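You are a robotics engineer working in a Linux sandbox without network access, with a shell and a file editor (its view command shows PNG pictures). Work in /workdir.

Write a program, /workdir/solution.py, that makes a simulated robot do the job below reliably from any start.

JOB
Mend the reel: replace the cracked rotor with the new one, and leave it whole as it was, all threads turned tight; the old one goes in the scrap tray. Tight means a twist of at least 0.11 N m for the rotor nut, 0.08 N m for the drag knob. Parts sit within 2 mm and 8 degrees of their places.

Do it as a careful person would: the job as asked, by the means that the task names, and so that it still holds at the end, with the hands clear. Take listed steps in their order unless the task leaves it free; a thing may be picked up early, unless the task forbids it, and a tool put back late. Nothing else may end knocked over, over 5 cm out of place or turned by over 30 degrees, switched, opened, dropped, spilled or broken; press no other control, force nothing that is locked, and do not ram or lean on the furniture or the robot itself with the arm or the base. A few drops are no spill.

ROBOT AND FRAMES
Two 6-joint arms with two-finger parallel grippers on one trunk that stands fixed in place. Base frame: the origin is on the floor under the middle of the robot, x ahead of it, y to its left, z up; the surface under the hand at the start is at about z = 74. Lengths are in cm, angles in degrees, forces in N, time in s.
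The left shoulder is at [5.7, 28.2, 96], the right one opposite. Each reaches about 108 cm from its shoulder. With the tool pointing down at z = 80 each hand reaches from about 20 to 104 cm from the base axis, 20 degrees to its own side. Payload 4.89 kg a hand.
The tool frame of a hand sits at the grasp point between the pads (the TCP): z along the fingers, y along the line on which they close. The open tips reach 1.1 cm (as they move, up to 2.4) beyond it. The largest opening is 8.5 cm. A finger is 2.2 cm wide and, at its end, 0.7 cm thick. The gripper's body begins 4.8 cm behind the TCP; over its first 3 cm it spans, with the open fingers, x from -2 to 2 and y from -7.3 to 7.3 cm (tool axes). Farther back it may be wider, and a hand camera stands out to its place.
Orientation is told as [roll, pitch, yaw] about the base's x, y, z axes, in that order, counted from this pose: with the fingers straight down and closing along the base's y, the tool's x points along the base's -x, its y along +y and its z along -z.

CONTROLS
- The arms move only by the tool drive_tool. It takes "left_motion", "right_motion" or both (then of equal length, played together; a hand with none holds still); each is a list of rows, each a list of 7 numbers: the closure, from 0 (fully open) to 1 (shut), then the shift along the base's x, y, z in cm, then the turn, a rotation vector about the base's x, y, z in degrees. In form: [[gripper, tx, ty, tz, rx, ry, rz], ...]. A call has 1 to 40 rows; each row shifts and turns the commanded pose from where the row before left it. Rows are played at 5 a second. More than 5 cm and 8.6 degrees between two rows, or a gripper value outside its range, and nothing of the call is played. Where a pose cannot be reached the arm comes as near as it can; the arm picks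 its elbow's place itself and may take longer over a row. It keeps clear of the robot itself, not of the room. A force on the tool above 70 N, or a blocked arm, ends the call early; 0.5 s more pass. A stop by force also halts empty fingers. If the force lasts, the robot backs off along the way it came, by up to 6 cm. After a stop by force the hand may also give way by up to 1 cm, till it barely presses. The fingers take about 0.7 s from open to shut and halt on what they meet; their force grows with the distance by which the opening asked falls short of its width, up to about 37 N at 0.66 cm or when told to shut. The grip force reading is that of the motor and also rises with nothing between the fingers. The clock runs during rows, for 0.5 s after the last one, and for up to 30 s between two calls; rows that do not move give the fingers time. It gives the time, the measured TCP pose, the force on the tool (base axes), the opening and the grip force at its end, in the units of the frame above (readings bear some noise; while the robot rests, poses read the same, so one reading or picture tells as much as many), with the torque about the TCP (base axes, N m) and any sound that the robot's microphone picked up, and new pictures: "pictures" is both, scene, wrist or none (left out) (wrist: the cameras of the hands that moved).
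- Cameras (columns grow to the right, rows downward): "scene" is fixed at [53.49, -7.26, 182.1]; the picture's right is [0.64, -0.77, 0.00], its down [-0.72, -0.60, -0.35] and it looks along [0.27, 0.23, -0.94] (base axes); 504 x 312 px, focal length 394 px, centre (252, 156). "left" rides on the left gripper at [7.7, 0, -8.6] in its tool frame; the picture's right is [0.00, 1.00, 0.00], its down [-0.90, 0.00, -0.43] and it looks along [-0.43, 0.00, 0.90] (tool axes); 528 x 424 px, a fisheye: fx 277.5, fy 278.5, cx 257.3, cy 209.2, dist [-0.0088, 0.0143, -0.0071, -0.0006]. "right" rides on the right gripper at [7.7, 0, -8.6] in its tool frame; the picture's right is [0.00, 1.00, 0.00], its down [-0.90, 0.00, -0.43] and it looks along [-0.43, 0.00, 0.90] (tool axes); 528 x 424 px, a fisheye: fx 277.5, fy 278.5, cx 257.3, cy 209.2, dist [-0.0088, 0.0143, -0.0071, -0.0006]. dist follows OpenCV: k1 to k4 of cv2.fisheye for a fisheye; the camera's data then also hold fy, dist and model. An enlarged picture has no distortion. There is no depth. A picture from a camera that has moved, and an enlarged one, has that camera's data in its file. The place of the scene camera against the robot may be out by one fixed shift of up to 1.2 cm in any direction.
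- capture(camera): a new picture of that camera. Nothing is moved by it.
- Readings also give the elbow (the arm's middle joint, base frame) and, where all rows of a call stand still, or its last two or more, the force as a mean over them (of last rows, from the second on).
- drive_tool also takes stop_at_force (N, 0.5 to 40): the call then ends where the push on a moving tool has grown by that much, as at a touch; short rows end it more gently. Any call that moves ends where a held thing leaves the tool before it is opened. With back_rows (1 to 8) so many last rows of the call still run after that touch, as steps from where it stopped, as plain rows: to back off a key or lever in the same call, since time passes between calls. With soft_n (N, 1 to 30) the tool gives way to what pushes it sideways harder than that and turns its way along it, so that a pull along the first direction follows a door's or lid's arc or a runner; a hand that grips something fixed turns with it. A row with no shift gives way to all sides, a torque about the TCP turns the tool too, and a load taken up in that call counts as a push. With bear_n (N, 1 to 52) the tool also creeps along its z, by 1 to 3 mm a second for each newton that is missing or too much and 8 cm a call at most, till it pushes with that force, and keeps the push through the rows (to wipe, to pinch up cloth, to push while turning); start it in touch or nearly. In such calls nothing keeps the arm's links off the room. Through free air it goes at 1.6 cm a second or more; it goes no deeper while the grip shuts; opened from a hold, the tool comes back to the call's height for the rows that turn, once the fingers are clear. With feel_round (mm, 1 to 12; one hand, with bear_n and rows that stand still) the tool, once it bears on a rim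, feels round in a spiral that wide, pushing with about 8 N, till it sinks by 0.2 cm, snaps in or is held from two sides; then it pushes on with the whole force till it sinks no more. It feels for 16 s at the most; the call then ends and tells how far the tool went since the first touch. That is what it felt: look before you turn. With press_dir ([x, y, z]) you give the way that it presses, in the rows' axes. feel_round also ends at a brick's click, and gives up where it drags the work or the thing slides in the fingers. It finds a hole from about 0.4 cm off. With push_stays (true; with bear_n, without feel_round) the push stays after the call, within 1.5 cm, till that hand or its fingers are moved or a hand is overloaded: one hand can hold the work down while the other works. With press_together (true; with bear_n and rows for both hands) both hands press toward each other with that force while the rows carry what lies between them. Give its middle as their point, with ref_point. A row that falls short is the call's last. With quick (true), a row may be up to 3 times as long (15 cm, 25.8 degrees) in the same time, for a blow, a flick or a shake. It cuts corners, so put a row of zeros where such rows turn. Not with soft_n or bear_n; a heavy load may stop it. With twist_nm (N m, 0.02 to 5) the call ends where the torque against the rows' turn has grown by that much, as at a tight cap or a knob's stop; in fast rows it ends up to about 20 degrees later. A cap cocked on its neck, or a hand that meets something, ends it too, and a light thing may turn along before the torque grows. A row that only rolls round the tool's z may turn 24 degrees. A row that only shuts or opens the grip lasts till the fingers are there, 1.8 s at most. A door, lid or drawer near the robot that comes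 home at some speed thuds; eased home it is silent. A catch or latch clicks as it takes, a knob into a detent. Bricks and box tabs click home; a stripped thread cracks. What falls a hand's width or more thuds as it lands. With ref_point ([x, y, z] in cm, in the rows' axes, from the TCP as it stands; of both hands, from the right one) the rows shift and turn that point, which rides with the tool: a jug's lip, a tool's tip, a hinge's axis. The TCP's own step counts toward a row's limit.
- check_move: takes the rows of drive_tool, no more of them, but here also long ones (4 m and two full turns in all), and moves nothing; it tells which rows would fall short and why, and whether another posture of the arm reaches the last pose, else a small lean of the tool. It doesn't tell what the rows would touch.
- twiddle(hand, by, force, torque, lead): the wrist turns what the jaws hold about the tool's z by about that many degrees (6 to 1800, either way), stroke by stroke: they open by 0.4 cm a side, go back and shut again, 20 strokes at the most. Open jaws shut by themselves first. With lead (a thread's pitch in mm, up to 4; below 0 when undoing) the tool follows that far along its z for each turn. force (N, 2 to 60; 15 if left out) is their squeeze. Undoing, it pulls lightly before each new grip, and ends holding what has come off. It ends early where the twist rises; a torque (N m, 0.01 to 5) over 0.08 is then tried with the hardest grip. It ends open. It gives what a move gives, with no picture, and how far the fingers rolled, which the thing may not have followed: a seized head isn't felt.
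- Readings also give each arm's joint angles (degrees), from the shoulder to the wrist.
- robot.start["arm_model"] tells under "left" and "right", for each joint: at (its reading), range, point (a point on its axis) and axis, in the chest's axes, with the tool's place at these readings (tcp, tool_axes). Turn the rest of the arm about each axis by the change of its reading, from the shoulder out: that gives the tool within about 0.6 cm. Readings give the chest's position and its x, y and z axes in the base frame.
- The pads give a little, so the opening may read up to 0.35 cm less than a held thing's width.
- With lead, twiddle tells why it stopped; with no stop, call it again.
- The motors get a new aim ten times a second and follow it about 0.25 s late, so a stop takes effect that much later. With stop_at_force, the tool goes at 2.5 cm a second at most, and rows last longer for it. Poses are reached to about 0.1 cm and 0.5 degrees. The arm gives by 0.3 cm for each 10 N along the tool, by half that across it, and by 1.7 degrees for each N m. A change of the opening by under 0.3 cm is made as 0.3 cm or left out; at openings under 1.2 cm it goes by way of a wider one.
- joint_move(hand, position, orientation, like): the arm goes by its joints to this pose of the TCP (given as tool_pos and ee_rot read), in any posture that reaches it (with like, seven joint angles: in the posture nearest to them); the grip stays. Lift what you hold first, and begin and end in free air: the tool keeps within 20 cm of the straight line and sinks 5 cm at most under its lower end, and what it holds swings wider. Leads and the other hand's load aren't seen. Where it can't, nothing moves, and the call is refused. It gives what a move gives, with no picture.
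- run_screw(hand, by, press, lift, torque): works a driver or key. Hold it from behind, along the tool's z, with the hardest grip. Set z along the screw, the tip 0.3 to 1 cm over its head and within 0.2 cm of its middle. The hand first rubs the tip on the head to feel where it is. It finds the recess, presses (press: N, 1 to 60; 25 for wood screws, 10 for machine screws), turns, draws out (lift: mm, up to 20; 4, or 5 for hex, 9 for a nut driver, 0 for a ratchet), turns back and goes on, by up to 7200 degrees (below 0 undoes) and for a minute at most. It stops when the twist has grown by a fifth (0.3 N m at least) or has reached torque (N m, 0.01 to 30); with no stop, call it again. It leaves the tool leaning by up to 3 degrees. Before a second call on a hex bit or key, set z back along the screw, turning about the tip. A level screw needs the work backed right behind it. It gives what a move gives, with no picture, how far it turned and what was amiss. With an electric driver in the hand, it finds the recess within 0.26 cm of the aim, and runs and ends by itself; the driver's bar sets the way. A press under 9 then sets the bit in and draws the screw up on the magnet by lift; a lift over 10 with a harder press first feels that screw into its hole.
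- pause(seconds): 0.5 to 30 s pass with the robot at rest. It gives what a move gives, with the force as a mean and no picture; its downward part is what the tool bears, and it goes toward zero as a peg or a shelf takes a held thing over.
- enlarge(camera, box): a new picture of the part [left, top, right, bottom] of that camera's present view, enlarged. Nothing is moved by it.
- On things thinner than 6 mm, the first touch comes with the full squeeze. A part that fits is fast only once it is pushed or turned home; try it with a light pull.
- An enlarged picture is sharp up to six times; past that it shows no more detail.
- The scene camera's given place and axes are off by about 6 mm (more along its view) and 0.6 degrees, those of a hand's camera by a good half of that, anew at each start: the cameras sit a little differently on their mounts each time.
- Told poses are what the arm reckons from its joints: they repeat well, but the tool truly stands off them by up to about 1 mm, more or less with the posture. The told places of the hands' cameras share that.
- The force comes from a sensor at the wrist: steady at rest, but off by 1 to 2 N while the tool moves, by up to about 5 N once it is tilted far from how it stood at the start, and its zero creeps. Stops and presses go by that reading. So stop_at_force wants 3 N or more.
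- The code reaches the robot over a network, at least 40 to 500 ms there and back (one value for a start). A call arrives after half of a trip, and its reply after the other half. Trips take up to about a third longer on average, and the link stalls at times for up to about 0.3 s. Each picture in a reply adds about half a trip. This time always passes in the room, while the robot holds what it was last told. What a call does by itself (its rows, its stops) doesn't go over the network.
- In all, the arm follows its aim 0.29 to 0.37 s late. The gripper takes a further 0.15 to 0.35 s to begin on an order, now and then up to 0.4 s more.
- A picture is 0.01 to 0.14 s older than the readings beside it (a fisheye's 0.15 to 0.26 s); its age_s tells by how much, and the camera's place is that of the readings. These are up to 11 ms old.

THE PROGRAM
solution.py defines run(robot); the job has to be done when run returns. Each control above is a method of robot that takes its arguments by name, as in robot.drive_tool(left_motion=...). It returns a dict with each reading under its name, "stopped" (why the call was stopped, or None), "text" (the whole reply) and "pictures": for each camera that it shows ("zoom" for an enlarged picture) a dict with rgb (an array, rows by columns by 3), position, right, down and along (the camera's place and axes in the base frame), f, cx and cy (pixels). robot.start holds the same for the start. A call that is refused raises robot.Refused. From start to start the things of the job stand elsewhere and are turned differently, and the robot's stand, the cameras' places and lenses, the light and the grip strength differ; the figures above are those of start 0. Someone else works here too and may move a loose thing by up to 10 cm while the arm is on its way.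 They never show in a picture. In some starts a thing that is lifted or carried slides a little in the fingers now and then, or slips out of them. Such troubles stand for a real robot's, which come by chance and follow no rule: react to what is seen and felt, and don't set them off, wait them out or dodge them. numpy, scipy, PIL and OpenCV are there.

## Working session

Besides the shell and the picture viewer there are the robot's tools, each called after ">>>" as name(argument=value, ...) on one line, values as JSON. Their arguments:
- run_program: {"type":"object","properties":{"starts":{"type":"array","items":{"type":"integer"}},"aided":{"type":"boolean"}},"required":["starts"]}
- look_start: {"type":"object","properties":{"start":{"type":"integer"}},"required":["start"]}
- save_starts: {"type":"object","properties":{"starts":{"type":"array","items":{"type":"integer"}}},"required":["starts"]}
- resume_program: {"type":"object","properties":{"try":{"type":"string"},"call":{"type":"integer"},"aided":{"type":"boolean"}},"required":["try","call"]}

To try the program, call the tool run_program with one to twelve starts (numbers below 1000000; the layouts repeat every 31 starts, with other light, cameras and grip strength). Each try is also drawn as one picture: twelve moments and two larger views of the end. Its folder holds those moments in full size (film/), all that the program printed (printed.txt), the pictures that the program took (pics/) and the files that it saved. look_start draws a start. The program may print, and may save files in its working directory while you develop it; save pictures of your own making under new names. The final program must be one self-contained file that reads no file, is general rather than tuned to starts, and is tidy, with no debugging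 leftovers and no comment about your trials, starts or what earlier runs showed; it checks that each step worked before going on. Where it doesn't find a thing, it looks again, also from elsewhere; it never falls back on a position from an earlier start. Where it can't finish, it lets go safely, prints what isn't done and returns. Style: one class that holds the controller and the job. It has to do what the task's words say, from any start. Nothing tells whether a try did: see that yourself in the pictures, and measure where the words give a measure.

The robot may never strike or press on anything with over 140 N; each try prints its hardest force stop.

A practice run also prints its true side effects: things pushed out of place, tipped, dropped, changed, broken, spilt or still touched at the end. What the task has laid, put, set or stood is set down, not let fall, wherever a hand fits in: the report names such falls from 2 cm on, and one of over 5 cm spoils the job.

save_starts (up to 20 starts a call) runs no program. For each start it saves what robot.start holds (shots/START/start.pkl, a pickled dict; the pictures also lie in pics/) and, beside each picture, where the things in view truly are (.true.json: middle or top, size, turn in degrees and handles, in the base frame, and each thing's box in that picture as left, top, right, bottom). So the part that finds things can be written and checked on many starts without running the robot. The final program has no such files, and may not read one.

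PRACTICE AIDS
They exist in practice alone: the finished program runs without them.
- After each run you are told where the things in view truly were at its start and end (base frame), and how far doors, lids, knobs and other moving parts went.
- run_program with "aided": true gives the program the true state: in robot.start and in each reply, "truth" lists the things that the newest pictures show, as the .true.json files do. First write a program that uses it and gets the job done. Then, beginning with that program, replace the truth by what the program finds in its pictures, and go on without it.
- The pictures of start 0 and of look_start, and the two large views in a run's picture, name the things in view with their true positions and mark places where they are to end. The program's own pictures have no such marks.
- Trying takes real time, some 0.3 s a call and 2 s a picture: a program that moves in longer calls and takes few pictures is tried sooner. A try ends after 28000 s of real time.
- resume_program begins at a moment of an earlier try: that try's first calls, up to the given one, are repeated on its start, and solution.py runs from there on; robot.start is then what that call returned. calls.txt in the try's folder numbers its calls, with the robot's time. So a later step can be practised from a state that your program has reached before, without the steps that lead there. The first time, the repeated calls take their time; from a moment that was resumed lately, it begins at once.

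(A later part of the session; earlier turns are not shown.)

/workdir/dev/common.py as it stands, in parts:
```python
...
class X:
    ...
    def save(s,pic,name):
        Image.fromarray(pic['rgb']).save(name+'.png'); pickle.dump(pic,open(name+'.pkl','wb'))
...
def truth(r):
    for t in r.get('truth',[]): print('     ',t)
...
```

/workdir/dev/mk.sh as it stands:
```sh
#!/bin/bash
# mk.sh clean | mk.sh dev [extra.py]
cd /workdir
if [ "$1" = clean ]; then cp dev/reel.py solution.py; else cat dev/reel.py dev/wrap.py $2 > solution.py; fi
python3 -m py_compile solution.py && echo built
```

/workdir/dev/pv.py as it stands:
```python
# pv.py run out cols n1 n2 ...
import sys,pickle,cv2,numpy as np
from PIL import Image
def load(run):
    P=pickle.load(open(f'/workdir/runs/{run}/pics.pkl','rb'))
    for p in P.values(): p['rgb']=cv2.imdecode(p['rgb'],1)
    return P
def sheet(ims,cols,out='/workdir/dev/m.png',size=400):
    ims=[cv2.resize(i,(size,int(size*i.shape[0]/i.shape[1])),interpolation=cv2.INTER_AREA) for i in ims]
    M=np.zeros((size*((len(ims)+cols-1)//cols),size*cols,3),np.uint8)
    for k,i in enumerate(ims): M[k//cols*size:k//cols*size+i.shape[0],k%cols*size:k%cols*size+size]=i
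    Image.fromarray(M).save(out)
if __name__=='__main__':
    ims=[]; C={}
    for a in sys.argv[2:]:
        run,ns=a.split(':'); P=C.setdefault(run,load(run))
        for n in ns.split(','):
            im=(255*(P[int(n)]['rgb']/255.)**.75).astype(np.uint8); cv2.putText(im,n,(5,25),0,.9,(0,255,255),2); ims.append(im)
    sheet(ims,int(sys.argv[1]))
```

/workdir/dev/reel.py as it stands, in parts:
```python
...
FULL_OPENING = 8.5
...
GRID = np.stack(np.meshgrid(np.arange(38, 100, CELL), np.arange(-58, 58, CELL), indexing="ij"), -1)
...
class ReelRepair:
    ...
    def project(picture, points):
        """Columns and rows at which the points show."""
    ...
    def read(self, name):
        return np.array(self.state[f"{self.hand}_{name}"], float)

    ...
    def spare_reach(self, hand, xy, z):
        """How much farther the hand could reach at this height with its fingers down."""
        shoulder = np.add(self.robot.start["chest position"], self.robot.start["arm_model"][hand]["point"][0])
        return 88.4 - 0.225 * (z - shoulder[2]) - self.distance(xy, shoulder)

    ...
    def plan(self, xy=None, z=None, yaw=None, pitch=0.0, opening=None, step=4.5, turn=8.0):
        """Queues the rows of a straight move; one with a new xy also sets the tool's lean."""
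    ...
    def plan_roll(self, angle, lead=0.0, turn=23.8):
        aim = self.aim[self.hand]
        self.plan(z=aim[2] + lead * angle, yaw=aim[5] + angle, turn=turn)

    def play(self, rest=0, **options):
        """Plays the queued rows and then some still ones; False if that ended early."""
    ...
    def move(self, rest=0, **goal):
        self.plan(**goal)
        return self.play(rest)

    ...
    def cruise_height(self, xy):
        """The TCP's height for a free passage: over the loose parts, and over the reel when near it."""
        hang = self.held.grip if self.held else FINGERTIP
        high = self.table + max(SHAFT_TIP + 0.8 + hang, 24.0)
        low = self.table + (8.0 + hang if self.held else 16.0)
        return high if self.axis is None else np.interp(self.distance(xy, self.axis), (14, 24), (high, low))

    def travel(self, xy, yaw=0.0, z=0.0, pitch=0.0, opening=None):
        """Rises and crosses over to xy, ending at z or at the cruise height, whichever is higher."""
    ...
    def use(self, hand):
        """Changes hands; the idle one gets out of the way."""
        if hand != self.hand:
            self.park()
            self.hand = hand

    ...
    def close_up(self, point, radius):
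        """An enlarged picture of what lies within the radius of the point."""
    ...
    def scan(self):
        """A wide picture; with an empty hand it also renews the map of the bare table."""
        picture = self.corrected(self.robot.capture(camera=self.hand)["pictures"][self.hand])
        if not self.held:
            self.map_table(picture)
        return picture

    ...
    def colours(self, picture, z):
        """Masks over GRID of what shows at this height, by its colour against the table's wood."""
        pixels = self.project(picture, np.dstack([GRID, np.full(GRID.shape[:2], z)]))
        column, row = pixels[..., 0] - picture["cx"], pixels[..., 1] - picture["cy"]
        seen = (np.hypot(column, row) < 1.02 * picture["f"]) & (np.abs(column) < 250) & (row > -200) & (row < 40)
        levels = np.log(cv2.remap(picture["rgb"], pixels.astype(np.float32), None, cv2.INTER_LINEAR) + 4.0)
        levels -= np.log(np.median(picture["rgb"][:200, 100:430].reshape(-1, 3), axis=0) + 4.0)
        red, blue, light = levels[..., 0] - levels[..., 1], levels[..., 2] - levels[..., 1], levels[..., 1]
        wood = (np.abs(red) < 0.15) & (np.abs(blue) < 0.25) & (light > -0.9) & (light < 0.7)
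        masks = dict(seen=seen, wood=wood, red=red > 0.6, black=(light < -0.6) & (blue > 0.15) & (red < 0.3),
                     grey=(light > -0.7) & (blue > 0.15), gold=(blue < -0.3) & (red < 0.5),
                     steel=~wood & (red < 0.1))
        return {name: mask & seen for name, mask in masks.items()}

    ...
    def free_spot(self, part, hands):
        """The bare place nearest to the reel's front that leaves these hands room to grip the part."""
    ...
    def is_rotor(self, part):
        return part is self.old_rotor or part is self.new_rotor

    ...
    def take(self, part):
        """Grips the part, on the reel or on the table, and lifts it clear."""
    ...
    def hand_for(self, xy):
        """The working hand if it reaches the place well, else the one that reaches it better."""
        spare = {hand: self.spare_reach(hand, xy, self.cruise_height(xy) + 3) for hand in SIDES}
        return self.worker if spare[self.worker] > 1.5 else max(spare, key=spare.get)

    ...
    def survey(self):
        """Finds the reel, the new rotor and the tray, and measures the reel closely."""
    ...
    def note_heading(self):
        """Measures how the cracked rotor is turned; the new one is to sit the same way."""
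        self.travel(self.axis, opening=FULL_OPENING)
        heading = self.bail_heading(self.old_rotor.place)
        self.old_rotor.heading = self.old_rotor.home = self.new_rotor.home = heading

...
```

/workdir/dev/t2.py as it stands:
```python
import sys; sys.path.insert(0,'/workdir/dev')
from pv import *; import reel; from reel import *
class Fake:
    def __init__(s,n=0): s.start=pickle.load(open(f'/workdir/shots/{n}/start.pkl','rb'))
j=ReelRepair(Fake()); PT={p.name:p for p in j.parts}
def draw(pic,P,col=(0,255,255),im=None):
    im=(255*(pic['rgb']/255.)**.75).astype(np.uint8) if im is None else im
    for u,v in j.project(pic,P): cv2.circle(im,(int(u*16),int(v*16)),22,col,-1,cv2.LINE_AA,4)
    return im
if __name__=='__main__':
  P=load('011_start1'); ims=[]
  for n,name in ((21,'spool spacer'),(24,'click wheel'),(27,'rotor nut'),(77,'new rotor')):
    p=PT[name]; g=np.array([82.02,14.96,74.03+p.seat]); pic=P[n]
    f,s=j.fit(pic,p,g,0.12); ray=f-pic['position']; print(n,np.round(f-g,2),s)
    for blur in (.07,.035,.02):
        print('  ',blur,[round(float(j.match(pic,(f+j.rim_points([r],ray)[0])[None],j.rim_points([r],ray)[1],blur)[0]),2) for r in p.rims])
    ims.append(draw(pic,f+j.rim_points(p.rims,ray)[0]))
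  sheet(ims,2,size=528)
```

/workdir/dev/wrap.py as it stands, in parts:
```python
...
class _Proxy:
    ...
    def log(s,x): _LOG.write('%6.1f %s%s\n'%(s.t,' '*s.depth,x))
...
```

View /workdir/dev/m.png

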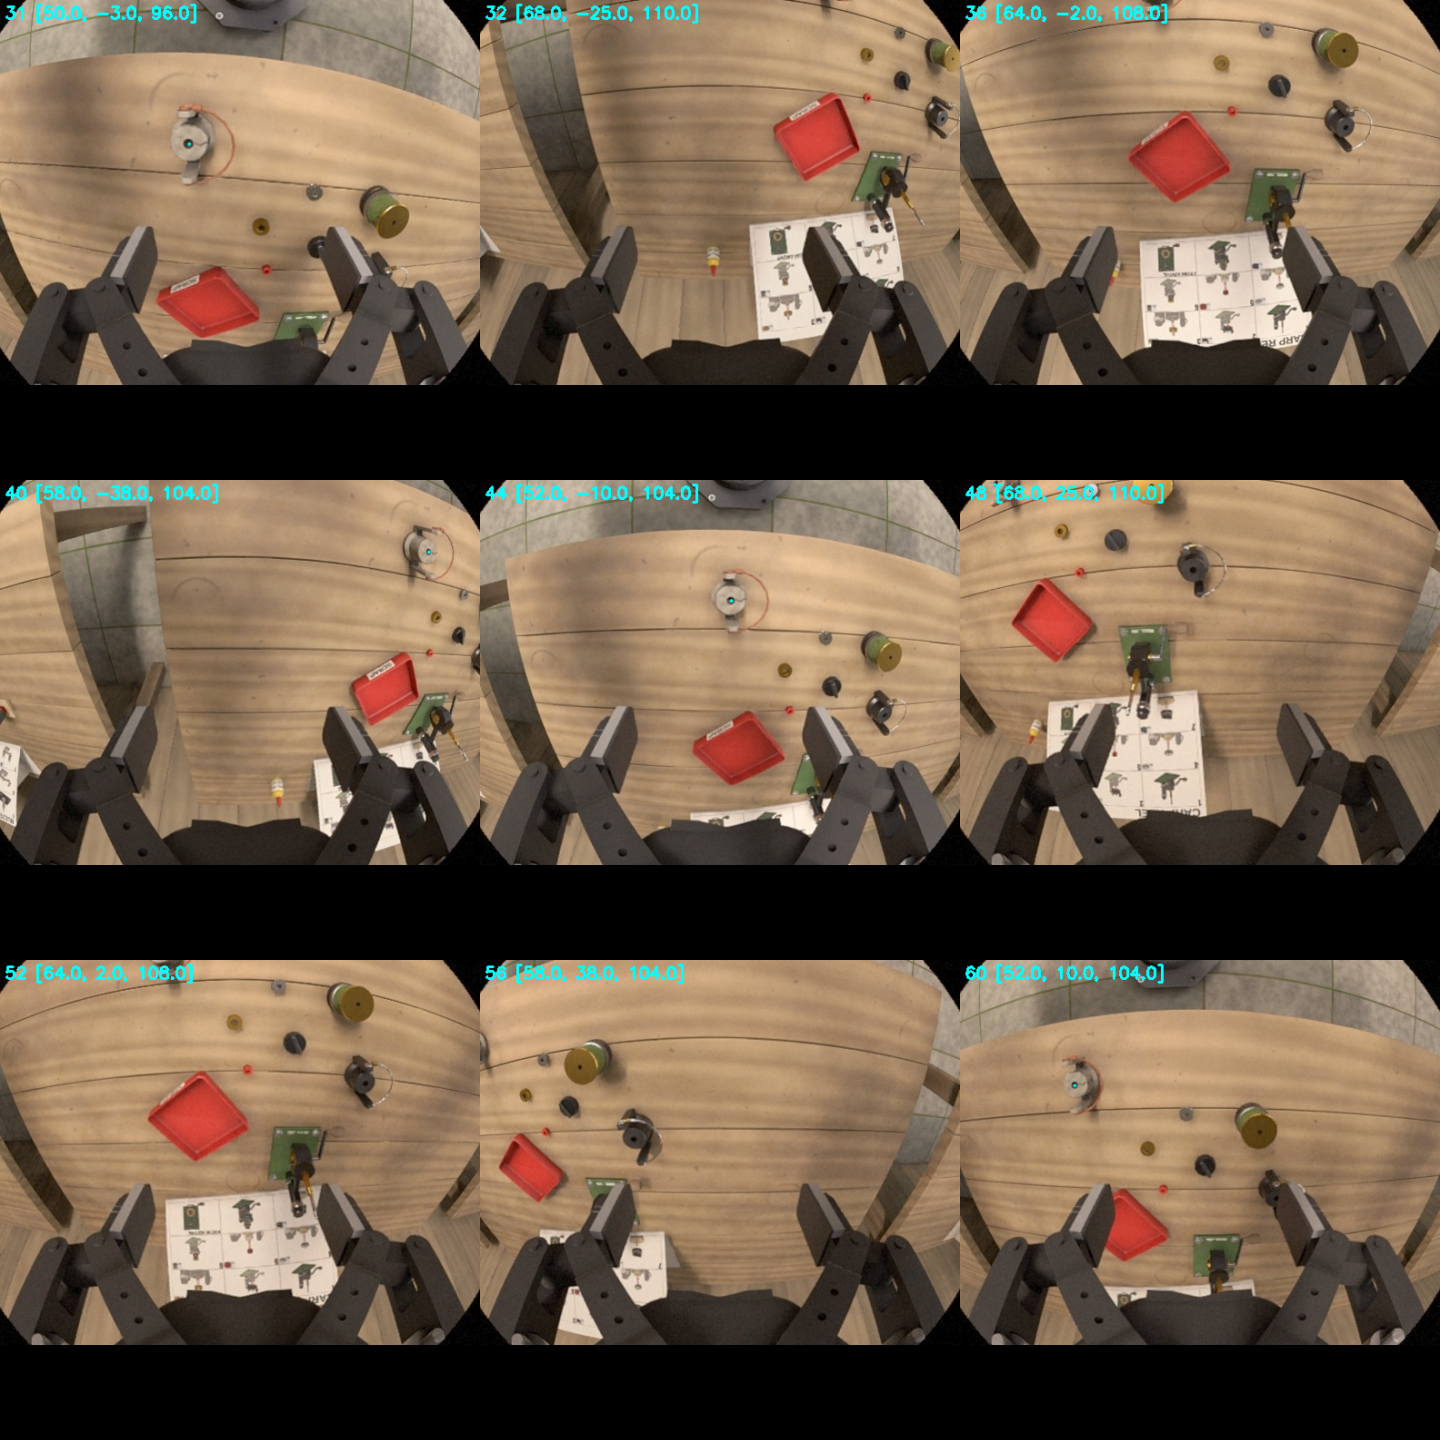

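```bash
cd /workdir/dev; cat > t4.py <<'E'
from t2 import *
import glob,os
runs=[os.path.basename(os.path.dirname(f)) for f in sorted(glob.glob('/workdir/runs/*/pics.pkl'))]
NM={'rotor':'new rotor'}
def lev(pic,pts):
    px=j.project(pic,pts); c,r=px[...,0]-pic['cx'],px[...,1]-pic['cy']
    ok=(np.hypot(c,r)<1.02*pic['f'])&(np.abs(c)<250)&(r>-200)&(r<20)
    L=np.log(cv2.remap(pic['rgb'],px[None].astype(np.float32),None,cv2.INTER_LINEAR)[0]+4.0)-np.log(np.median(pic['rgb'][:200,100:430].reshape(-1,3),axis=0)+4.0)
    return np.c_[L[:,0]-L[:,1],L[:,2]-L[:,1],L[:,1]],ok.all()
out={}
for run in runs:
    P=load(run); acc={}
    for n,pic in P.items():
        if pic['rgb'].shape[:2]!=(424,528) or pic['held']: continue
        for nm,t in pic['truth'].items():
            p=PT.get(NM.get(nm,nm))
            if not p or t['foot_top_z'][0]>75: continue
            c=np.array(t['centre'][:2]); b=np.radians(t['yaw']-90)
            if j.is_rotor(p): c=c-1.3*np.array([np.cos(b),np.sin(b)])
            a=np.linspace(0,6.28,24); R,h,_=p.rims[0]
            v,ok=lev(pic,np.c_[c+0.7*R*np.c_[np.cos(a),np.sin(a)],np.full(24,74+h)])
            if ok: acc.setdefault(p.name,[]).append(np.median(v,0))
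            v,ok=lev(pic,np.c_[c+(p.radius+3)*np.c_[np.cos(a),np.sin(a)],np.full(24,74)])
            if ok: acc.setdefault('wood',[]).append(np.median(v,0))
    for k,v in acc.items(): out.setdefault(k,[]).append(f"{run[-6:]} n{len(v)} lo{np.round(np.min(v,0),2).tolist()} med{np.round(np.median(v,0),2).tolist()} hi{np.round(np.max(v,0),2).tolist()}")
for k,v in out.items():
    print(k); [print('  ',x) for x in v]
E
python3 t4.py
```

```text
new rotor
   start1 n14 lo[-0.17, 0.26, -1.22] med[-0.15, 0.28, -0.93] hi[-0.11, 0.31, -0.62]
   start3 n8 lo[-0.2, 0.21, -1.31] med[-0.12, 0.24, -1.02] hi[-0.08, 0.29, -0.82]
   start5 n4 lo[-0.15, 0.19, -1.14] med[-0.09, 0.21, -1.1] hi[-0.08, 0.23, -0.68]
   start8 n3 lo[-0.16, 0.26, -1.01] med[-0.13, 0.27, -1.0] hi[-0.13, 0.28, -1.0]
   start0 n10 lo[-0.15, 0.21, -1.28] med[-0.11, 0.22, -1.21] hi[-0.1, 0.26, -0.98]
   start4 n10 lo[-0.14, 0.25, -1.09] med[-0.13, 0.26, -1.06] hi[-0.09, 0.26, -0.96]
   start8 n7 lo[-0.17, 0.19, -1.21] med[-0.13, 0.27, -1.0] hi[-0.11, 0.28, -0.88]
wood
   start1 n72 lo[-0.06, -0.03, -1.12] med[0.0, 0.0, -0.0] hi[0.94, 0.07, 0.33]
   start3 n14 lo[-0.04, -0.01, -0.27] med[-0.01, 0.01, -0.0] hi[-0.0, 0.03, 0.18]
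   start5 n5 lo[-0.02, -0.01, -0.1] med[0.0, 0.0, -0.09] hi[0.01, 0.0, -0.07]
   start8 n4 lo[-0.02, -0.0, -0.08] med[-0.01, -0.0, 0.03] hi[0.0, 0.0, 0.04]
   start0 n30 lo[-0.01, -0.03, -0.44] med[-0.0, -0.01, 0.01] hi[0.01, 0.01, 0.18]
   start4 n28 lo[-0.02, -0.03, -0.16] med[-0.0, -0.0, -0.0] hi[0.01, 0.0, 0.25]
   start8 n36 lo[-0.08, -0.09, -0.09] med[-0.01, -0.01, 0.11] hi[0.02, 0.01, 0.34]
drag knob
   start1 n17 lo[-0.2, 0.07, -1.65] med[-0.11, 0.25, -1.17] hi[0.0, 0.32, -0.89]
   start3 n7 lo[-0.17, 0.19, -1.28] med[-0.11, 0.23, -1.16] hi[-0.08, 0.26, -0.91]
   start5 n2 lo[-0.17, 0.22, -1.51] med[-0.16, 0.25, -1.48] hi[-0.16, 0.28, -1.44]
   start8 n1 lo[-0.13, 0.31, -1.36] med[-0.13, 0.31, -1.36] hi[-0.13, 0.31, -1.36]
   start0 n7 lo[-0.17, 0.3, -1.79] med[-0.16, 0.32, -1.02] hi[-0.15, 0.34, -0.99]
   start4 n10 lo[-0.15, 0.28, -1.56] med[-0.14, 0.3, -1.52] hi[-0.12, 0.34, -1.4]
   start8 n5 lo[-0.2, 0.12, -1.5] med[-0.14, 0.26, -1.45] hi[-0.05, 0.28, -1.02]
spool
   start1 n15 lo[0.09, -1.08, -1.06] med[0.1, -0.66, -0.57] hi[0.19, -0.61, -0.24]
   start0 n3 lo[0.09, -0.81, -1.03] med[0.1, -0.65, -0.76] hi[0.14, -0.57, -0.6]
   start8 n5 lo[0.04, -0.85, -1.01] med[0.08, -0.7, -0.67] hi[0.12, -0.61, -0.55]
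click wheel
   start1 n11 lo[-0.18, -0.02, -0.51] med[-0.08, 0.1, -0.29] hi[-0.0, 0.21, -0.01]
   start0 n6 lo[-0.16, 0.22, -0.82] med[-0.15, 0.29, 0.09] hi[-0.11, 0.3, 0.23]
   start4 n10 lo[-0.13, 0.22, -0.79] med[-0.12, 0.23, -0.77] hi[-0.11, 0.23, -0.71]
   start8 n8 lo[-0.15, -0.06, -0.72] med[-0.06, 0.07, -0.55] hi[-0.03, 0.23, -0.31]
rotor nut
   start1 n11 lo[-0.08, -0.89, -0.84] med[0.13, -0.82, -0.75] hi[0.18, 0.06, -0.6]
   start0 n5 lo[0.06, -0.73, -0.93] med[0.11, -0.7, -0.73] hi[0.12, -0.62, -0.73]
   start4 n2 lo[0.05, -0.77, -0.69] med[0.09, -0.69, -0.63] hi[0.12, -0.62, -0.57]
   start8 n8 lo[0.02, -0.8, -0.73] med[0.07, -0.6, -0.36] hi[0.18, -0.43, -0.22]
cracked rotor
   start1 n8 lo[-0.15, 0.12, -0.3] med[-0.1, 0.16, -0.05] hi[-0.06, 0.18, 0.13]
   start0 n2 lo[-0.17, 0.14, 0.05] med[-0.14, 0.14, 0.09] hi[-0.11, 0.15, 0.12]
   start4 n2 lo[-0.18, 0.11, -0.15] med[-0.13, 0.12, 0.0] hi[-0.09, 0.13, 0.16]
   start8 n6 lo[-0.11, 0.06, 0.0] med[-0.1, 0.08, 0.15] hi[-0.09, 0.12, 0.24]
spool spacer
   start1 n8 lo[0.54, -0.01, -0.92] med[0.71, 0.03, -0.65] hi[0.88, 0.12, -0.41]
   start0 n7 lo[0.86, 0.03, -1.04] med[0.9, 0.06, -0.95] hi[0.93, 0.14, -0.61]
   start4 n12 lo[0.81, 0.08, -0.99] med[0.89, 0.15, -0.83] hi[1.01, 0.18, -0.64]
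   start8 n9 lo[0.25, 0.01, -0.8] med[0.51, 0.07, -0.47] hi[0.88, 0.23, 0.07]
```

```bash
cd /workdir; python3 - <<'E'
s=open('/workdir/dev/reel.py').read()
a=s.index('        wood = (np.abs(red) < 0.15)'); b=s.index('        return {name: mask & seen')
s=s[:a]+'''        cool = blue - red > 0.11
        wood = ~cool & (red < 0.15) & (blue > -0.2) & (light > -0.9) & (light < 0.7)
        masks = dict(seen=seen, wood=wood, red=red > 0.4, black=cool & (light < -0.5), grey=cool & (light > -0.6),
                     gold=(blue < -0.3) & (red < 0.4), steel=~wood & (red < 0.1))
'''+s[b:]
open('/workdir/dev/reel.py','w').write(s)
E
cat > dev/x3.py <<'E'
def _truth(job,part):
    t=job.robot.truth.get({'new rotor':'rotor'}.get(part.name,part.name))
    return t if t and t['at']==job.robot.t else None
def _views(job,part):
    job.held=None
    job.move(z=max(job.aim[job.hand][2], job.table + 22), opening=FULL_OPENING, rest=2); job.scan(); first=job.robot.np
    t=_truth(job,part); job.robot.log(f'LOST {part.name} {t}')
    part.on_reel=False; part.place=None
    if not t: return
    c=np.array(t['centre']); part.place=np.r_[c[:2],job.table]
    if t['tilt']<10 or job.spare_reach(job.hand,c,job.table+20)<0: return
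    for yaw,back in ((0,0),(0,7),(120,7),(120,0),(-120,0),(-120,7)):
        xy=c[:2]-back*np.array([np.cos(np.radians(yaw)),np.sin(np.radians(yaw))])
        job.plan(xy,max(job.cruise_height(xy),job.cruise_height(c))); job.plan_roll(yaw-job.aim[job.hand][5]); job.play(rest=2)
        if (yaw,back)==(0,0): job.scan()
        job.close_up(c,part.radius+1.5)
    job.robot.log(f'SAMPLE {part.name}|{first}|{job.robot.np}|{_truth(job,part)}')
def MAIN(job):
    rng=np.random.default_rng(int(abs(job.robot.start['left_tool_pos'][0])*1000))
    job.survey()
    for part in (*job.stack,job.old_rotor,job.new_rotor):
        try:
            if part.name=='spool spacer': job.note_heading()
            if not part.on_reel: job.use(job.hand_for(part.place))
            if job.take(part):
                xy=job.free_spot(part,{job.hand}); th=rng.uniform(60,95)
                z=job.table+max(10*np.sin(np.radians(th+8))-24.2*np.cos(np.radians(th+8))+9,9)
                if job.travel(xy,rng.uniform(-25,25),z=z):
                    job.plan(xy,z,pitch=-th); 
                    if job.play():
                        job.plan(xy,pitch=-th-8,opening=FULL_OPENING,turn=3); job.play(rest=3)
                    job.held=None
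                    job.move(xy=xy,z=job.table+24)
            _views(job,part)
        except Exception: job.robot.log(_tb.format_exc()); job.rows=[]
E
dev/mk.sh dev dev/x3.py; cd dev; cat > t3.py <<'E'
from t2 import *
ims=[]
for run,n in (('013_start8',31),('013_start8',60),('013_start0',None),('013_start4',None),('011_start1',87),('011_start3',None)):
    P=load(run)
    if n is None: n=[k for k,p in P.items() if p['rgb'].shape[:2]==(424,528)][-3]
    c=j.colours(P[n],75); im=np.zeros(GRID.shape[:2]+(3,),np.uint8)
    for k,col in (('seen',(255,0,255)),('wood',(120,80,40)),('steel',(0,255,255)),('grey',(200,200,200)),('black',(0,0,200)),('gold',(255,220,0)),('red',(255,0,0))): im[c[k]]=col
    ims.append(im[::-1,::-1])
Image.fromarray(np.vstack([np.hstack(ims[i:i+2]) for i in (0,2,4)])).save('m.png')
E
python3 t3.py
```

```text
built
```

View /workdir/dev/m.png

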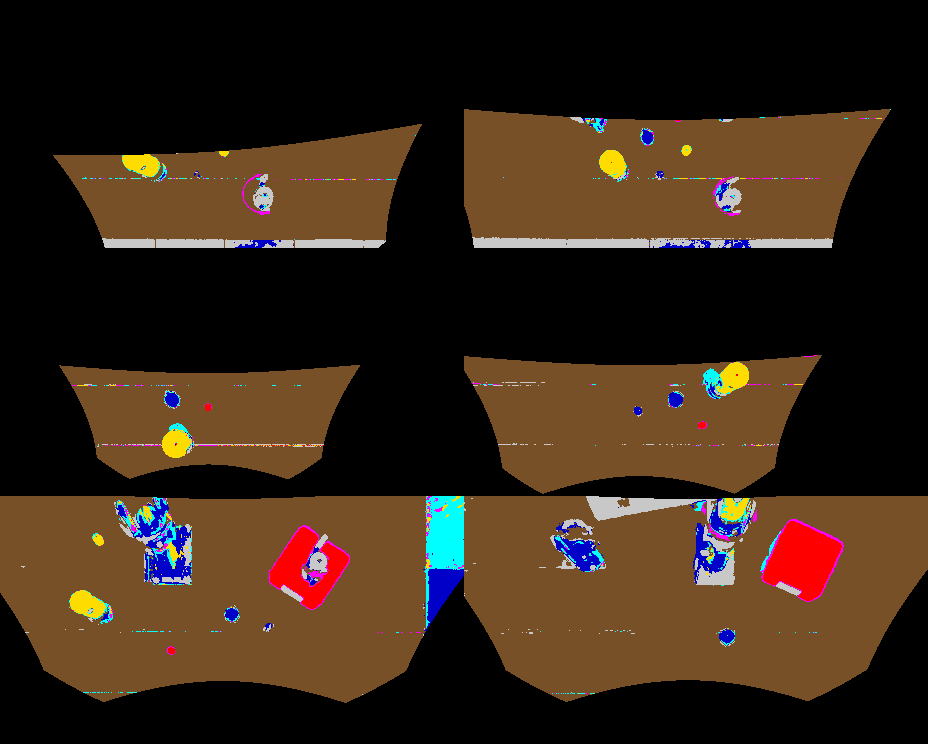

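>>> run_program(starts=[31,32,33,34,35,37,39,40,41,42,43,44], aided=true)

```text
start 31: the program ran to its end; ended at 372 s after 156 calls; force stops 0; side effects: none; picture: runs/014_start31/film.png
truly, at the start (base frame, cm): rotor middle [88.2, 21.9, 77.1], turned 13.0 degrees; spool middle [82.0, 15.0, 89.2], turned -90.0 degrees; drag knob middle [82.0, 15.0, 93.7], turned -90.0 degrees; cracked rotor middle [80.7, 15.0, 86.3], turned -90.0 degrees; scrap top [89.0, -13.4, 74.4], turned -119.0 degrees
truly, at the end (base frame, cm): rotor middle [93.7, 29.0, 77.1], turned 14.0 degrees; click wheel middle [61.2, 18.7, 74.4], turned -79.0 degrees; spool spacer middle [44.1, 22.2, 74.5], turned -99.0 degrees; spool middle [65.4, 12.5, 76.7], turned -88.0 degrees; rotor nut middle [53.1, 12.7, 74.5], turned -60.0 degrees; drag knob middle [66.6, 20.9, 75.2], turned 20.0 degrees; cracked rotor middle [57.7, 11.8, 77.1], turned 176.0 degrees; scrap top [89.0, -13.4, 74.4], turned -119.0 degrees; leaflet middle [115.8, 22.2, 87.3], turned -88.0 degrees; scrap tray middle [89.0, -13.4, 75.5], turned -119.0 degrees
sim time 372.0 calls 156

start 32: the program ran to its end; ended at 383 s after 181 calls; force stops 0; side effects: none; picture: runs/014_start32/film.png
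truly, at the start (base frame, cm): rotor middle [79.2, 48.2, 77.1], turned 159.0 degrees; spool middle [82.0, 15.0, 89.2], turned -90.0 degrees; drag knob middle [82.0, 15.0, 93.7], turned -90.0 degrees; cracked rotor middle [80.7, 15.0, 86.3], turned -90.0 degrees; scrap top [81.2, -18.8, 74.4], turned -123.0 degrees
truly, at the end (base frame, cm): 
sim time 382.7 calls 181

start 33: the program ran to its end; ended at 455 s after 221 calls; force stops 0; side effects: rl rotor old was dropped, not set down; picture: runs/014_start33/film.png
truly, at the start (base frame, cm): rotor middle [88.0, 20.9, 77.1], turned -132.0 degrees; spool middle [82.0, 5.0, 89.2], turned -90.0 degrees; drag knob middle [82.0, 5.0, 93.7], turned -90.0 degrees; cracked rotor middle [80.7, 5.0, 86.3], turned -90.0 degrees; scrap top [75.2, -15.4, 74.4], turned -104.0 degrees
truly, at the end (base frame, cm): rotor middle [56.2, 32.3, 77.4], turned 37.0 degrees; click wheel middle [66.0, 6.2, 74.4], turned -98.0 degrees; spool spacer middle [65.0, -2.9, 74.5], turned -10.0 degrees; spool middle [71.9, 2.9, 76.7], turned -102.0 degrees; rotor nut middle [57.6, 4.3, 74.5], turned -121.0 degrees; drag knob middle [54.5, 20.1, 75.2], turned -143.0 degrees; cracked rotor middle [50.2, -2.0, 77.1], turned 134.0 degrees; scrap top [75.2, -15.4, 74.4], turned -104.0 degrees
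sim time 454.3 calls 221

start 34: the program ran to its end; ended at 415 s after 180 calls; force stops 1, the hardest at 453 N; side effects: none; picture: runs/014_start34/film.png
truly, at the start (base frame, cm): rotor middle [85.1, 26.4, 77.1], turned 82.0 degrees; spool middle [82.0, -5.0, 89.2], turned -90.0 degrees; drag knob middle [82.0, -5.0, 93.7], turned -90.0 degrees; cracked rotor middle [80.7, -5.0, 86.3], turned -90.0 degrees; scrap top [83.1, -25.9, 74.4], turned -114.0 degrees
truly, at the end (base frame, cm): 
sim time 414.5 calls 180

start 35: the program ran to its end; ended at 491 s after 247 calls; force stops 0; side effects: rl rotor old was dropped, not set down; picture: runs/014_start35/film.png
truly, at the start (base frame, cm): rotor middle [87.4, 13.3, 77.1], turned 63.0 degrees; spool middle [82.0, 5.0, 89.2], turned -90.0 degrees; drag knob middle [82.0, 5.0, 93.7], turned -90.0 degrees; cracked rotor middle [80.7, 5.0, 86.3], turned -90.0 degrees; scrap top [80.5, -24.3, 74.4], turned -92.0 degrees
truly, at the end (base frame, cm): rotor middle [70.1, 28.1, 76.7], turned -152.0 degrees; click wheel middle [63.3, 5.4, 75.2], turned -71.0 degrees; spool spacer middle [83.2, 11.9, 74.8], turned -20.0 degrees; spool middle [74.9, 4.4, 77.1], turned -88.0 degrees; rotor nut middle [72.9, -2.6, 75.3], turned 111.0 degrees; drag knob middle [52.2, 9.4, 75.2], turned -40.0 degrees; cracked rotor middle [55.6, 1.2, 77.4], turned 9.0 degrees; scrap top [80.5, -24.3, 74.4], turned -92.0 degrees
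sim time 491.0 calls 247

start 37: the program ran to its end; ended at 409 s after 194 calls; force stops 0; side effects: rl rotor old was dropped, not set down; picture: runs/014_start37/film.png
truly, at the start (base frame, cm): rotor middle [72.0, 29.7, 77.1], turned -29.0 degrees; spool middle [82.0, 5.0, 89.2], turned -90.0 degrees; drag knob middle [82.0, 5.0, 93.7], turned -90.0 degrees; cracked rotor middle [80.7, 5.0, 86.3], turned -90.0 degrees; scrap top [85.0, -21.0, 74.4], turned -77.0 degrees
truly, at the end (base frame, cm): rotor middle [59.9, 8.9, 77.1], turned 124.0 degrees; click wheel middle [62.9, 4.8, 75.2], turned -99.0 degrees; spool spacer middle [66.2, 12.5, 74.8], turned 139.0 degrees; spool middle [71.3, 3.8, 76.8], turned -97.0 degrees; rotor nut middle [51.1, 7.0, 74.5], turned -116.0 degrees; drag knob middle [53.8, 23.1, 75.2], turned 133.0 degrees; cracked rotor middle [56.5, 46.2, 77.5], turned -79.0 degrees; scrap top [85.0, -21.0, 74.4], turned -77.0 degrees
sim time 408.9 calls 194

start 39: the program ran to its end; ended at 405 s after 178 calls; force stops 0; side effects: rl rotor old is still touched; picture: runs/014_start39/film.png
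truly, at the start (base frame, cm): rotor middle [70.5, 26.2, 77.1], turned -163.0 degrees; spool middle [87.0, 15.0, 89.2], turned -90.0 degrees; drag knob middle [87.0, 15.0, 93.7], turned -90.0 degrees; cracked rotor middle [85.7, 15.0, 86.3], turned -90.0 degrees; scrap top [80.3, -4.6, 74.4], turned -53.0 degrees
truly, at the end (base frame, cm): rotor middle [70.7, 26.3, 77.1], turned -162.0 degrees; click wheel middle [67.9, 15.8, 74.4], turned -123.0 degrees; spool spacer middle [51.6, 20.5, 74.5], turned -81.0 degrees; spool middle [69.0, 6.7, 76.8], turned -80.0 degrees; rotor nut middle [65.3, 20.6, 74.5], turned -24.0 degrees; drag knob middle [58.1, 10.2, 75.8], turned 178.0 degrees; cracked rotor middle [71.2, 25.8, 100.1], turned 69.0 degrees; scrap top [80.3, -4.6, 74.4], turned -53.0 degrees
sim time 405.0 calls 178

start 40: the program ran to its end; ended at 522 s after 233 calls; force stops 0; side effects: rl rotor old was dropped, not set down; picture: runs/014_start40/film.png
truly, at the start (base frame, cm): rotor middle [69.5, 34.8, 77.1], turned -35.0 degrees; spool middle [82.0, 10.0, 89.2], turned -90.0 degrees; drag knob middle [82.0, 10.0, 93.7], turned -90.0 degrees; cracked rotor middle [80.7, 10.0, 86.3], turned -90.0 degrees; scrap top [75.1, -18.0, 74.4], turned -103.0 degrees
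truly, at the end (base frame, cm): rotor middle [74.8, 32.3, 77.4], turned 4.0 degrees; click wheel middle [50.5, 14.9, 74.4], turned -114.0 degrees; spool spacer middle [39.6, 6.4, 74.5], turned -69.0 degrees; spool middle [65.0, 9.1, 76.8], turned -104.0 degrees; rotor nut middle [62.6, 2.9, 74.5], turned -65.0 degrees; drag knob middle [42.3, 27.8, 75.2], turned -173.0 degrees; cracked rotor middle [55.7, 5.8, 76.7], turned 112.0 degrees; scrap top [75.1, -18.0, 74.4], turned -103.0 degrees; leaflet middle [111.4, 11.2, 87.3], turned -79.0 degrees
sim time 521.0 calls 233

start 41: the program ran to its end; ended at 521 s after 220 calls; force stops 1, the hardest at 543 N; side effects: rl rotor old was dropped, not set down; picture: runs/014_start41/film.png
truly, at the start (base frame, cm): rotor middle [64.7, 21.8, 77.1], turned 79.0 degrees; spool middle [82.0, 5.0, 89.2], turned -90.0 degrees; drag knob middle [82.0, 5.0, 93.7], turned -90.0 degrees; cracked rotor middle [80.7, 5.0, 86.3], turned -90.0 degrees; scrap top [76.5, -26.3, 74.4], turned -110.0 degrees
truly, at the end (base frame, cm): rotor middle [70.8, 0.3, 77.9], turned 22.0 degrees; click wheel middle [53.0, 0.8, 74.4], turned -102.0 degrees; spool spacer middle [56.8, 6.7, 74.5], turned -100.0 degrees; spool middle [71.1, 6.4, 77.1], turned -117.0 degrees; rotor nut middle [66.2, -7.4, 74.5], turned -75.0 degrees; drag knob middle [58.1, -3.4, 75.2], turned -152.0 degrees; cracked rotor middle [54.2, 17.0, 77.5], turned 104.0 degrees; scrap top [76.5, -26.3, 74.4], turned -110.0 degrees; scrap tray middle [76.5, -26.3, 75.5], turned -110.0 degrees; leaflet middle [114.7, 8.1, 87.3], turned -92.0 degrees
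sim time 520.5 calls 220

start 42: the program ran to its end; ended at 454 s after 204 calls; force stops 0; side effects: none; picture: runs/014_start42/film.png
truly, at the start (base frame, cm): rotor middle [77.0, 41.9, 77.1], turned 150.0 degrees; spool middle [82.0, 5.0, 89.2], turned -90.0 degrees; drag knob middle [82.0, 5.0, 93.7], turned -90.0 degrees; cracked rotor middle [80.7, 5.0, 86.3], turned -90.0 degrees; scrap top [83.5, -27.9, 74.4], turned -123.0 degrees
truly, at the end (base frame, cm): rotor middle [76.0, 25.0, 76.7], turned 40.0 degrees; click wheel middle [67.2, 12.4, 74.4], turned -102.0 degrees; spool spacer middle [55.8, 8.3, 74.8], turned -67.0 degrees; spool middle [64.9, 2.7, 76.8], turned -109.0 degrees; rotor nut middle [46.2, -1.3, 74.5], turned -58.0 degrees; drag knob middle [74.5, 4.0, 75.8], turned 120.0 degrees; cracked rotor middle [68.4, -5.9, 77.1], turned -166.0 degrees; scrap top [83.5, -27.9, 74.4], turned -123.0 degrees
sim time 453.6 calls 204

start 43: the program ran to its end; ended at 483 s after 221 calls; force stops 0; side effects: rl rotor old was dropped, not set down; picture: runs/014_start43/film.png
truly, at the start (base frame, cm): rotor middle [71.3, 0.8, 77.1], turned 110.0 degrees; spool middle [82.0, 5.0, 89.2], turned -90.0 degrees; drag knob middle [82.0, 5.0, 93.7], turned -90.0 degrees; cracked rotor middle [80.7, 5.0, 86.3], turned -90.0 degrees; scrap top [73.0, -21.4, 74.4], turned -125.0 degrees
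truly, at the end (base frame, cm): rotor middle [56.3, 33.0, 77.4], turned 110.0 degrees; click wheel middle [55.9, 12.2, 74.4], turned -81.0 degrees; spool spacer middle [52.0, 12.5, 74.5], turned -83.0 degrees; spool middle [56.6, 4.8, 76.8], turned -95.0 degrees; rotor nut middle [74.0, 11.4, 74.5], turned -138.0 degrees; drag knob middle [54.8, -6.4, 75.7], turned -162.0 degrees; cracked rotor middle [74.3, 32.4, 76.7], turned 157.0 degrees; scrap top [73.0, -21.4, 74.4], turned -125.0 degrees
sim time 482.1 calls 221

start 44: the program ran to its end; ended at 397 s after 169 calls; force stops 0; side effects: none; picture: runs/014_start44/film.png
truly, at the start (base frame, cm): rotor middle [79.5, 26.1, 77.1], turned -8.0 degrees; spool middle [82.0, 15.0, 89.2], turned -90.0 degrees; drag knob middle [82.0, 15.0, 93.7], turned -90.0 degrees; cracked rotor middle [80.7, 15.0, 86.3], turned -90.0 degrees; scrap top [85.4, -18.1, 74.4], turned -87.0 degrees
truly, at the end (base frame, cm): rotor middle [64.7, 19.3, 77.3], turned -3.0 degrees; click wheel middle [64.6, 11.1, 74.4], turned -102.0 degrees; spool spacer middle [39.9, 16.0, 74.5], turned -97.0 degrees; spool middle [67.2, 14.9, 76.7], turned -108.0 degrees; rotor nut middle [56.2, 15.0, 74.5], turned -74.0 degrees; drag knob middle [67.1, 9.4, 75.2], turned 144.0 degrees; cracked rotor middle [59.4, 11.3, 77.1], turned 167.0 degrees; scrap top [85.4, -18.1, 74.4], turned -87.0 degrees
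sim time 397.2 calls 169
```

```bash
cd /workdir; for r in 014_start34 014_start41; do echo == $r; grep -n -i -E "above 70|blocked|overload|force on the tool (was|rose|reached|exceed)" runs/$r/log.txt | cut -d: -f1 | head -2 | while read n; do sed -n "$((n-9)),$((n+2))p" runs/$r/log.txt | grep -v -E "enlarge|capture" | sed -E 's/ +/ /g' | cut -c1-330; echo; done; done; for s in 31 32 33 34 35 37 39 40 41 42 43 44; do echo "== $s: $(grep -c SAMPLE runs/014_start$s/log.txt) samples, slips $(grep -c 'held thing left' runs/014_start$s/log.txt), tb $(grep -c Traceback runs/014_start$s/log.txt)"; grep LOST runs/014_start$s/log.txt | sed -E "s/ *([0-9.]+) +LOST ([a-z ]+) \{.*'tilt': ([0-9]+).*/\2:\3/; s/ *([0-9.]+) +LOST ([a-z ]+) None/\2:None/" | tr '\n' ';'; echo; done
```

```text
== 014_start34
== 014_start41
== 31: 1 samples, slips 0, tb 0
drag knob:0;spool:90;spool spacer:0;click wheel:0;rotor nut:None;cracked rotor:0;new rotor:0;
== 32: 2 samples, slips 0, tb 0
drag knob:143;spool:90;spool spacer:0;click wheel:None;rotor nut:None;cracked rotor:None;new rotor:None;
== 33: 5 samples, slips 0, tb 0
drag knob:143;spool:90;spool spacer:0;click wheel:180;rotor nut:180;cracked rotor:0;new rotor:99;
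== 34: 1 samples, slips 0, tb 0
drag knob:0;spool:0;spool spacer:90;click wheel:None;rotor nut:None;cracked rotor:None;new rotor:None;
== 35: 7 samples, slips 0, tb 0
drag knob:143;spool:83;spool spacer:90;click wheel:90;rotor nut:90;cracked rotor:99;new rotor:66;
== 37: 3 samples, slips 0, tb 0
drag knob:0;spool:90;spool spacer:90;click wheel:90;rotor nut:None;cracked rotor:None;new rotor:0;
== 39: 3 samples, slips 0, tb 1
drag knob:90;spool:90;spool spacer:0;click wheel:180;rotor nut:0;cracked rotor:62;new rotor:0;
== 40: 6 samples, slips 0, tb 0
drag knob:143;spool:90;spool spacer:180;click wheel:0;rotor nut:180;cracked rotor:66;new rotor:99;
== 41: 5 samples, slips 0, tb 0
drag knob:180;spool:0;spool spacer:180;click wheel:0;rotor nut:180;cracked rotor:99;new rotor:84;
== 42: 4 samples, slips 1, tb 0
drag knob:90;spool:90;spool spacer:90;click wheel:0;rotor nut:0;cracked rotor:0;new rotor:66;
== 43: 5 samples, slips 0, tb 0
drag knob:107;spool:90;spool spacer:0;click wheel:0;rotor nut:180;cracked rotor:66;new rotor:99;
== 44: 1 samples, slips 0, tb 0
drag knob:0;spool:90;spool spacer:0;click wheel:None;rotor nut:None;cracked rotor:0;new rotor:4;
```

```bash
cd /workdir; for r in 014_start34 014_start41; do echo == $r; grep -n "stopped" runs/$r/log.txt | grep -v "stop_at_force" | cut -d: -f1 | head -2 | while read n; do sed -n "$((n-6)),$((n+2))p" runs/$r/log.txt | grep -v -E "enlarge|capture" | sed -E 's/ +/ /g' | cut -c1-360; echo; done; done; grep -A12 Traceback runs/014_start39/log.txt | tail -5 | cut -c1-200; echo; for s in 31 32 44; do grep -B9 "LOST.*None" runs/014_start$s/log.txt | head -12 | sed -E 's/ +/ /g' | cut -c1-260; echo; done
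```

```text
== 014_start34
 399.1 #173 l n3 {'stop_at_force': 10} p[83.81, 26.6, 80.53] e[-0.02, 0.06, -0.04] r[0.2, -0.2, 81.0] F[-0.2, 0.2, -1.0] Mz0.0 w4.19 g34.7 
 399.1 < take -> True {offset=[0.07, -0.04, 5.57],force=-0.10,sight=[0.01, -0.04, 5.65],turn=-89.00}
 399.1 < free_spot (new rotor,{'left'}) -> [54.5, -22.75] cpu0.0
 400.4 #174 l n2 p[83.83, 26.58, 87.55] e[-0.0, 0.04, -0.06] r[0.2, -0.2, 81.0] F[0.4, -0.3, -1.4] Mz0.01 w4.19 g34.6 
 405.6 #175 l n22 p[54.34, -22.74, 91.54] e[-0.16, 0.01, -0.05] r[0.2, -0.1, 18.6] F[0.7, 0.2, -1.1] Mz0.01 w4.19 g34.6 
 408.1 #176 l n10 p[54.44, -22.76, 91.54] e[-0.06, -0.01, -0.05] r[0.4, -66.5, 18.2] F[0.3, -1.0, -2.7] Mz0.11 w4.19 g35.2 left hand out of reach, approached as far as the arm can: row 9 (row 9: the arm would meet the robot's body; short by 0.0 cm and 4.0 degrees)
 410.5 #177 l n6 p[62.3, -22.77, 87.57] e[7.8, -0.02, -4.02] r[-7.9, -65.7, 30.5] F[1.3, -1.4, -1.8] Mz0.1 w6.34 g0.0 heard: thud | stops so far: 1, the hardest at 453 N | stopped in row 4 (left hand): the force on the tool passed its limit at 453 N (the readings are from after the stop); the commanded pose is now the measured one
 413.1 #178 l n9 p[53.21, -23.67, 99.66] e[-1.29, -0.92, 1.65] r[1.7, 1.8, 33.4] F[-0.1, -0.8, -0.6] Mz-0.01 w8.51 g0.1 stops so far: 1, the hardest at 453 N
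 414.5 #179 l n3 p[53.26, -23.68, 99.62] e[-1.24, -0.93, 1.61] r[1.7, 1.8, 33.3] F[0.3, -0.8, -0.7] Mz-0.02 w8.51 g0.0 stops so far: 1, the hardest at 453 N

== 014_start41
 481.2 #200 l n3 {'stop_at_force': 10} p[63.32, 22.1, 80.5] e[-0.09, 0.01, -0.07] r[0.4, 0.9, 80.6] F[0.0, -0.2, -0.5] Mz0.04 w4.22 g35.4 
 481.2 < take -> True {offset=[-0.16, -0.03, 5.57],force=0.30,sight=[-0.1, -0.02, 5.49],turn=-91.10}
 481.2 < free_spot (new rotor,{'left'}) -> [48.25, -13.5] cpu0.0
 482.8 #201 l n2 p[63.33, 22.07, 87.59] e[-0.08, -0.02, -0.01] r[0.4, 0.9, 80.6] F[0.6, -0.3, -1.0] Mz0.03 w4.22 g35.3 
 487.0 #202 l n16 p[48.17, -13.57, 94.5] e[-0.08, -0.07, -0.06] r[0.3, 0.9, 19.7] F[0.9, -0.2, -1.0] Mz0.02 w4.22 g34.8 
 489.9 #203 l n11 p[48.21, -13.58, 94.5] e[-0.04, -0.08, -0.06] r[1.3, -65.8, 18.8] F[-0.7, 0.1, -2.4] Mz0.0 w4.22 g35.1 left hand out of reach, approached as far as the arm can: row 9 (row 9: the arm would meet the robot's body; short by 0.0 cm and 3.0 degrees)
 493.1 #204 l n6 p[66.12, -13.76, 102.09] e[17.87, -0.26, 7.53] r[-73.2, -54.9, 111.0] F[174.5, -21.0, 59.5] Mz2.79 w4.64 g0.1 heard: thud | stops so far: 1, the hardest at 543 N | stopped in row 4 (left hand): the force on the tool passed its limit at 543 N (the readings are from after the stop); the commanded pose is now the measured one
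 498.0 #205 l n12 p[50.94, -15.05, 93.55] e[2.69, -1.55, -4.45] r[0.5, -3.7, 122.0] F[0.3, -0.9, 0.5] Mz0.02 w8.51 g0.1 stops so far: 1, the hardest at 543 N
 499.6 #206 l n3 p[50.93, -15.08, 93.52] e[2.68, -1.58, -4.48] r[0.6, -3.8, 122.0] F[0.4, -0.9, 0.4] Mz0.03 w8.51 g0.0 stops so far: 1, the hardest at 543 N

    self.state = self.robot.drive_tool(**{f"{self.hand}_motion": rows[first:first + 40]}, **options)
                 ~~~~~~~~~~~~~~~~~~~~~^^^^^^^^^^^^^^^^^^^^^^^^^^^^^^^^^^^^^^^^^^^^^^^^^^^^^^^^^^^^^^
  File "solution.py", line 852, in call
    s.n+=1; r=getattr(s.r,name)(**kw); s.t=r.get('t',s.t); j=s.job
              ~~~~~~~~~~~~~~~~~^^^^^^

 312.2 #126 l n13 {'stop_at_force': 10} p[81.96, 14.98, 98.1] e[-0.05, -0.05, 0.03] r[0.3, 5.3, 155.2] F[0.4, 0.0, -1.1] Mz-0.04 w2.41 g36.0 
 312.2 < take -> True {offset=[-0.24, 0.02, 2.52],force=-0.10,sight=[-0.24, 0.02, 2.52],turn=0.40}
 312.2 < free_spot (rotor nut,{'left'}) -> [54.25, 13.0] cpu0.0
 317.3 #127 l n21 p[54.16, 12.95, 89.2] e[-0.09, -0.05, 0.0] r[0.2, 5.3, 12.6] F[0.4, -0.1, -0.7] Mz-0.02 w2.41 g36.2 
 320.2 #128 l n10 p[54.13, 13.0, 89.2] e[-0.12, 0.0, 0.0] r[1.0, -67.9, 11.7] F[-2.1, 0.3, 2.2] Mz-0.02 w2.41 g35.9 
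 322.2 #129 l n6 p[54.16, 12.98, 89.17] e[-0.09, -0.02, -0.03] r[1.4, -75.6, 11.3] F[-2.0, 0.4, 2.8] Mz-0.03 w8.51 g0.0 heard: thud
 325.2 #130 l n11 p[54.16, 13.04, 98.13] e[-0.09, 0.04, 0.06] r[-0.1, 5.2, 12.4] F[0.3, -0.2, -0.4] Mz-0.04 w8.51 g0.0 
 326.6 #131 l n3 p[54.17, 13.03, 98.08] e[-0.08, 0.03, 0.01] r[-0.1, 5.3, 12.4] F[0.2, -0.3, -1.1] Mz-0.04 w8.51 g0.1 
 326.6 #132 capture pic30
 326.6 LOST rotor nut None

 217.9 #111 l n14 {'stop_at_force': 10} p[82.0, 14.98, 98.08] e[0.02, 0.0, 0.01] r[0.0, 0.3, -0.2] F[-0.1, -0.3, -0.2] Mz-0.01 w2.27 g31.8 
 217.9 < take -> True {offset=[0.01, 0.0, 2.56],force=0.70,sight=[0.01, 0.0, 2.56],turn=0.20}
 217.9 < free_spot (click wheel,{'left'}) -> [64.75, 24.75] cpu0.0
 220.5 #112 l n9 p[64.77, 24.73, 91.02] e[0.02, -0.02, 0.05] r[-0.2, 0.0, -23.6] F[-0.3, -0.7, 0.4] Mz0.0 w2.27 g31.8 
 223.3 #113 l n10 p[64.78, 24.71, 91.0] e[0.03, -0.04, 0.03] r[0.3, -76.9, -23.8] F[0.0, 0.6, -0.4] Mz-0.2 w2.27 g31.8 
 225.2 #114 l n6 p[64.83, 24.78, 90.96] e[0.08, 0.03, -0.01] r[2.4, -85.0, -25.9] F[-0.3, 0.2, 0.4] Mz-0.14 w8.51 g0.1 heard: thud
 228.1 #115 l n11 p[64.76, 24.79, 98.11] e[0.01, 0.04, 0.04] r[-0.2, -0.1, -23.9] F[-0.4, 0.3, 0.4] Mz-0.01 w8.51 g0.0 
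 229.3 #116 l n3 p[64.75, 24.78, 98.15] e[0.0, 0.03, 0.08] r[-0.2, -0.2, -23.9] F[-0.3, 0.6, -0.1] Mz-0.01 w8.51 g0.0 
 229.3 #117 capture pic35
 229.3 LOST click wheel None
--
 311.4 #139 l n13 {'stop_at_force': 10} p[82.01, 15.01, 98.03] e[0.03, 0.03, -0.04] r[-0.1, -0.1, 154.6] F[-0.2, 0.2, -0.3] Mz0.01 w2.4 g32.3 

 217.0 #98 l n15 {'stop_at_force': 10} p[82.04, 15.02, 98.05] e[0.0, 0.01, 0.01] r[0.2, -0.2, -0.3] F[0.6, -0.5, -1.2] Mz-0.03 w2.28 g31.6 
 217.0 < take -> True {offset=[0.02, 0.01, 2.44],force=-0.60,sight=[0.02, 0.01, 2.44],turn=0.30}
 217.0 < free_spot (click wheel,{'left'}) -> [57.0, 13.5] cpu0.0
 219.9 #99 l n10 p[57.02, 13.48, 90.4] e[0.02, -0.02, 0.08] r[0.1, 0.1, -24.8] F[0.7, -0.4, -0.7] Mz-0.01 w2.28 g30.7 
 222.7 #100 l n10 p[57.01, 13.49, 90.39] e[0.01, -0.01, 0.07] r[1.0, -75.7, -25.3] F[-0.7, -0.7, -2.8] Mz0.24 w2.28 g30.9 
 224.7 #101 l n6 p[56.99, 13.48, 90.36] e[-0.01, -0.02, 0.04] r[1.2, -83.5, -25.5] F[-0.4, -0.7, -2.2] Mz0.24 w8.52 g0.1 heard: thud
 227.7 #102 l n11 p[57.04, 13.47, 98.08] e[0.04, -0.03, 0.04] r[0.0, -0.1, -24.9] F[0.6, -0.5, -1.1] Mz-0.05 w8.52 g0.2 
 229.1 #103 l n3 p[57.03, 13.48, 98.05] e[0.03, -0.02, 0.01] r[0.0, -0.1, -24.9] F[0.5, -0.4, -1.1] Mz-0.05 w8.52 g0.1 
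 229.1 #104 capture pic28
 229.1 LOST click wheel None
--
 317.4 #126 l n13 {'stop_at_force': 10} p[82.03, 15.02, 98.05] e[-0.01, 0.01, 0.01] r[0.1, 0.0, 155.0] F[0.4, -0.5, -1.8] Mz-0.04 w2.4 g31.1 
```

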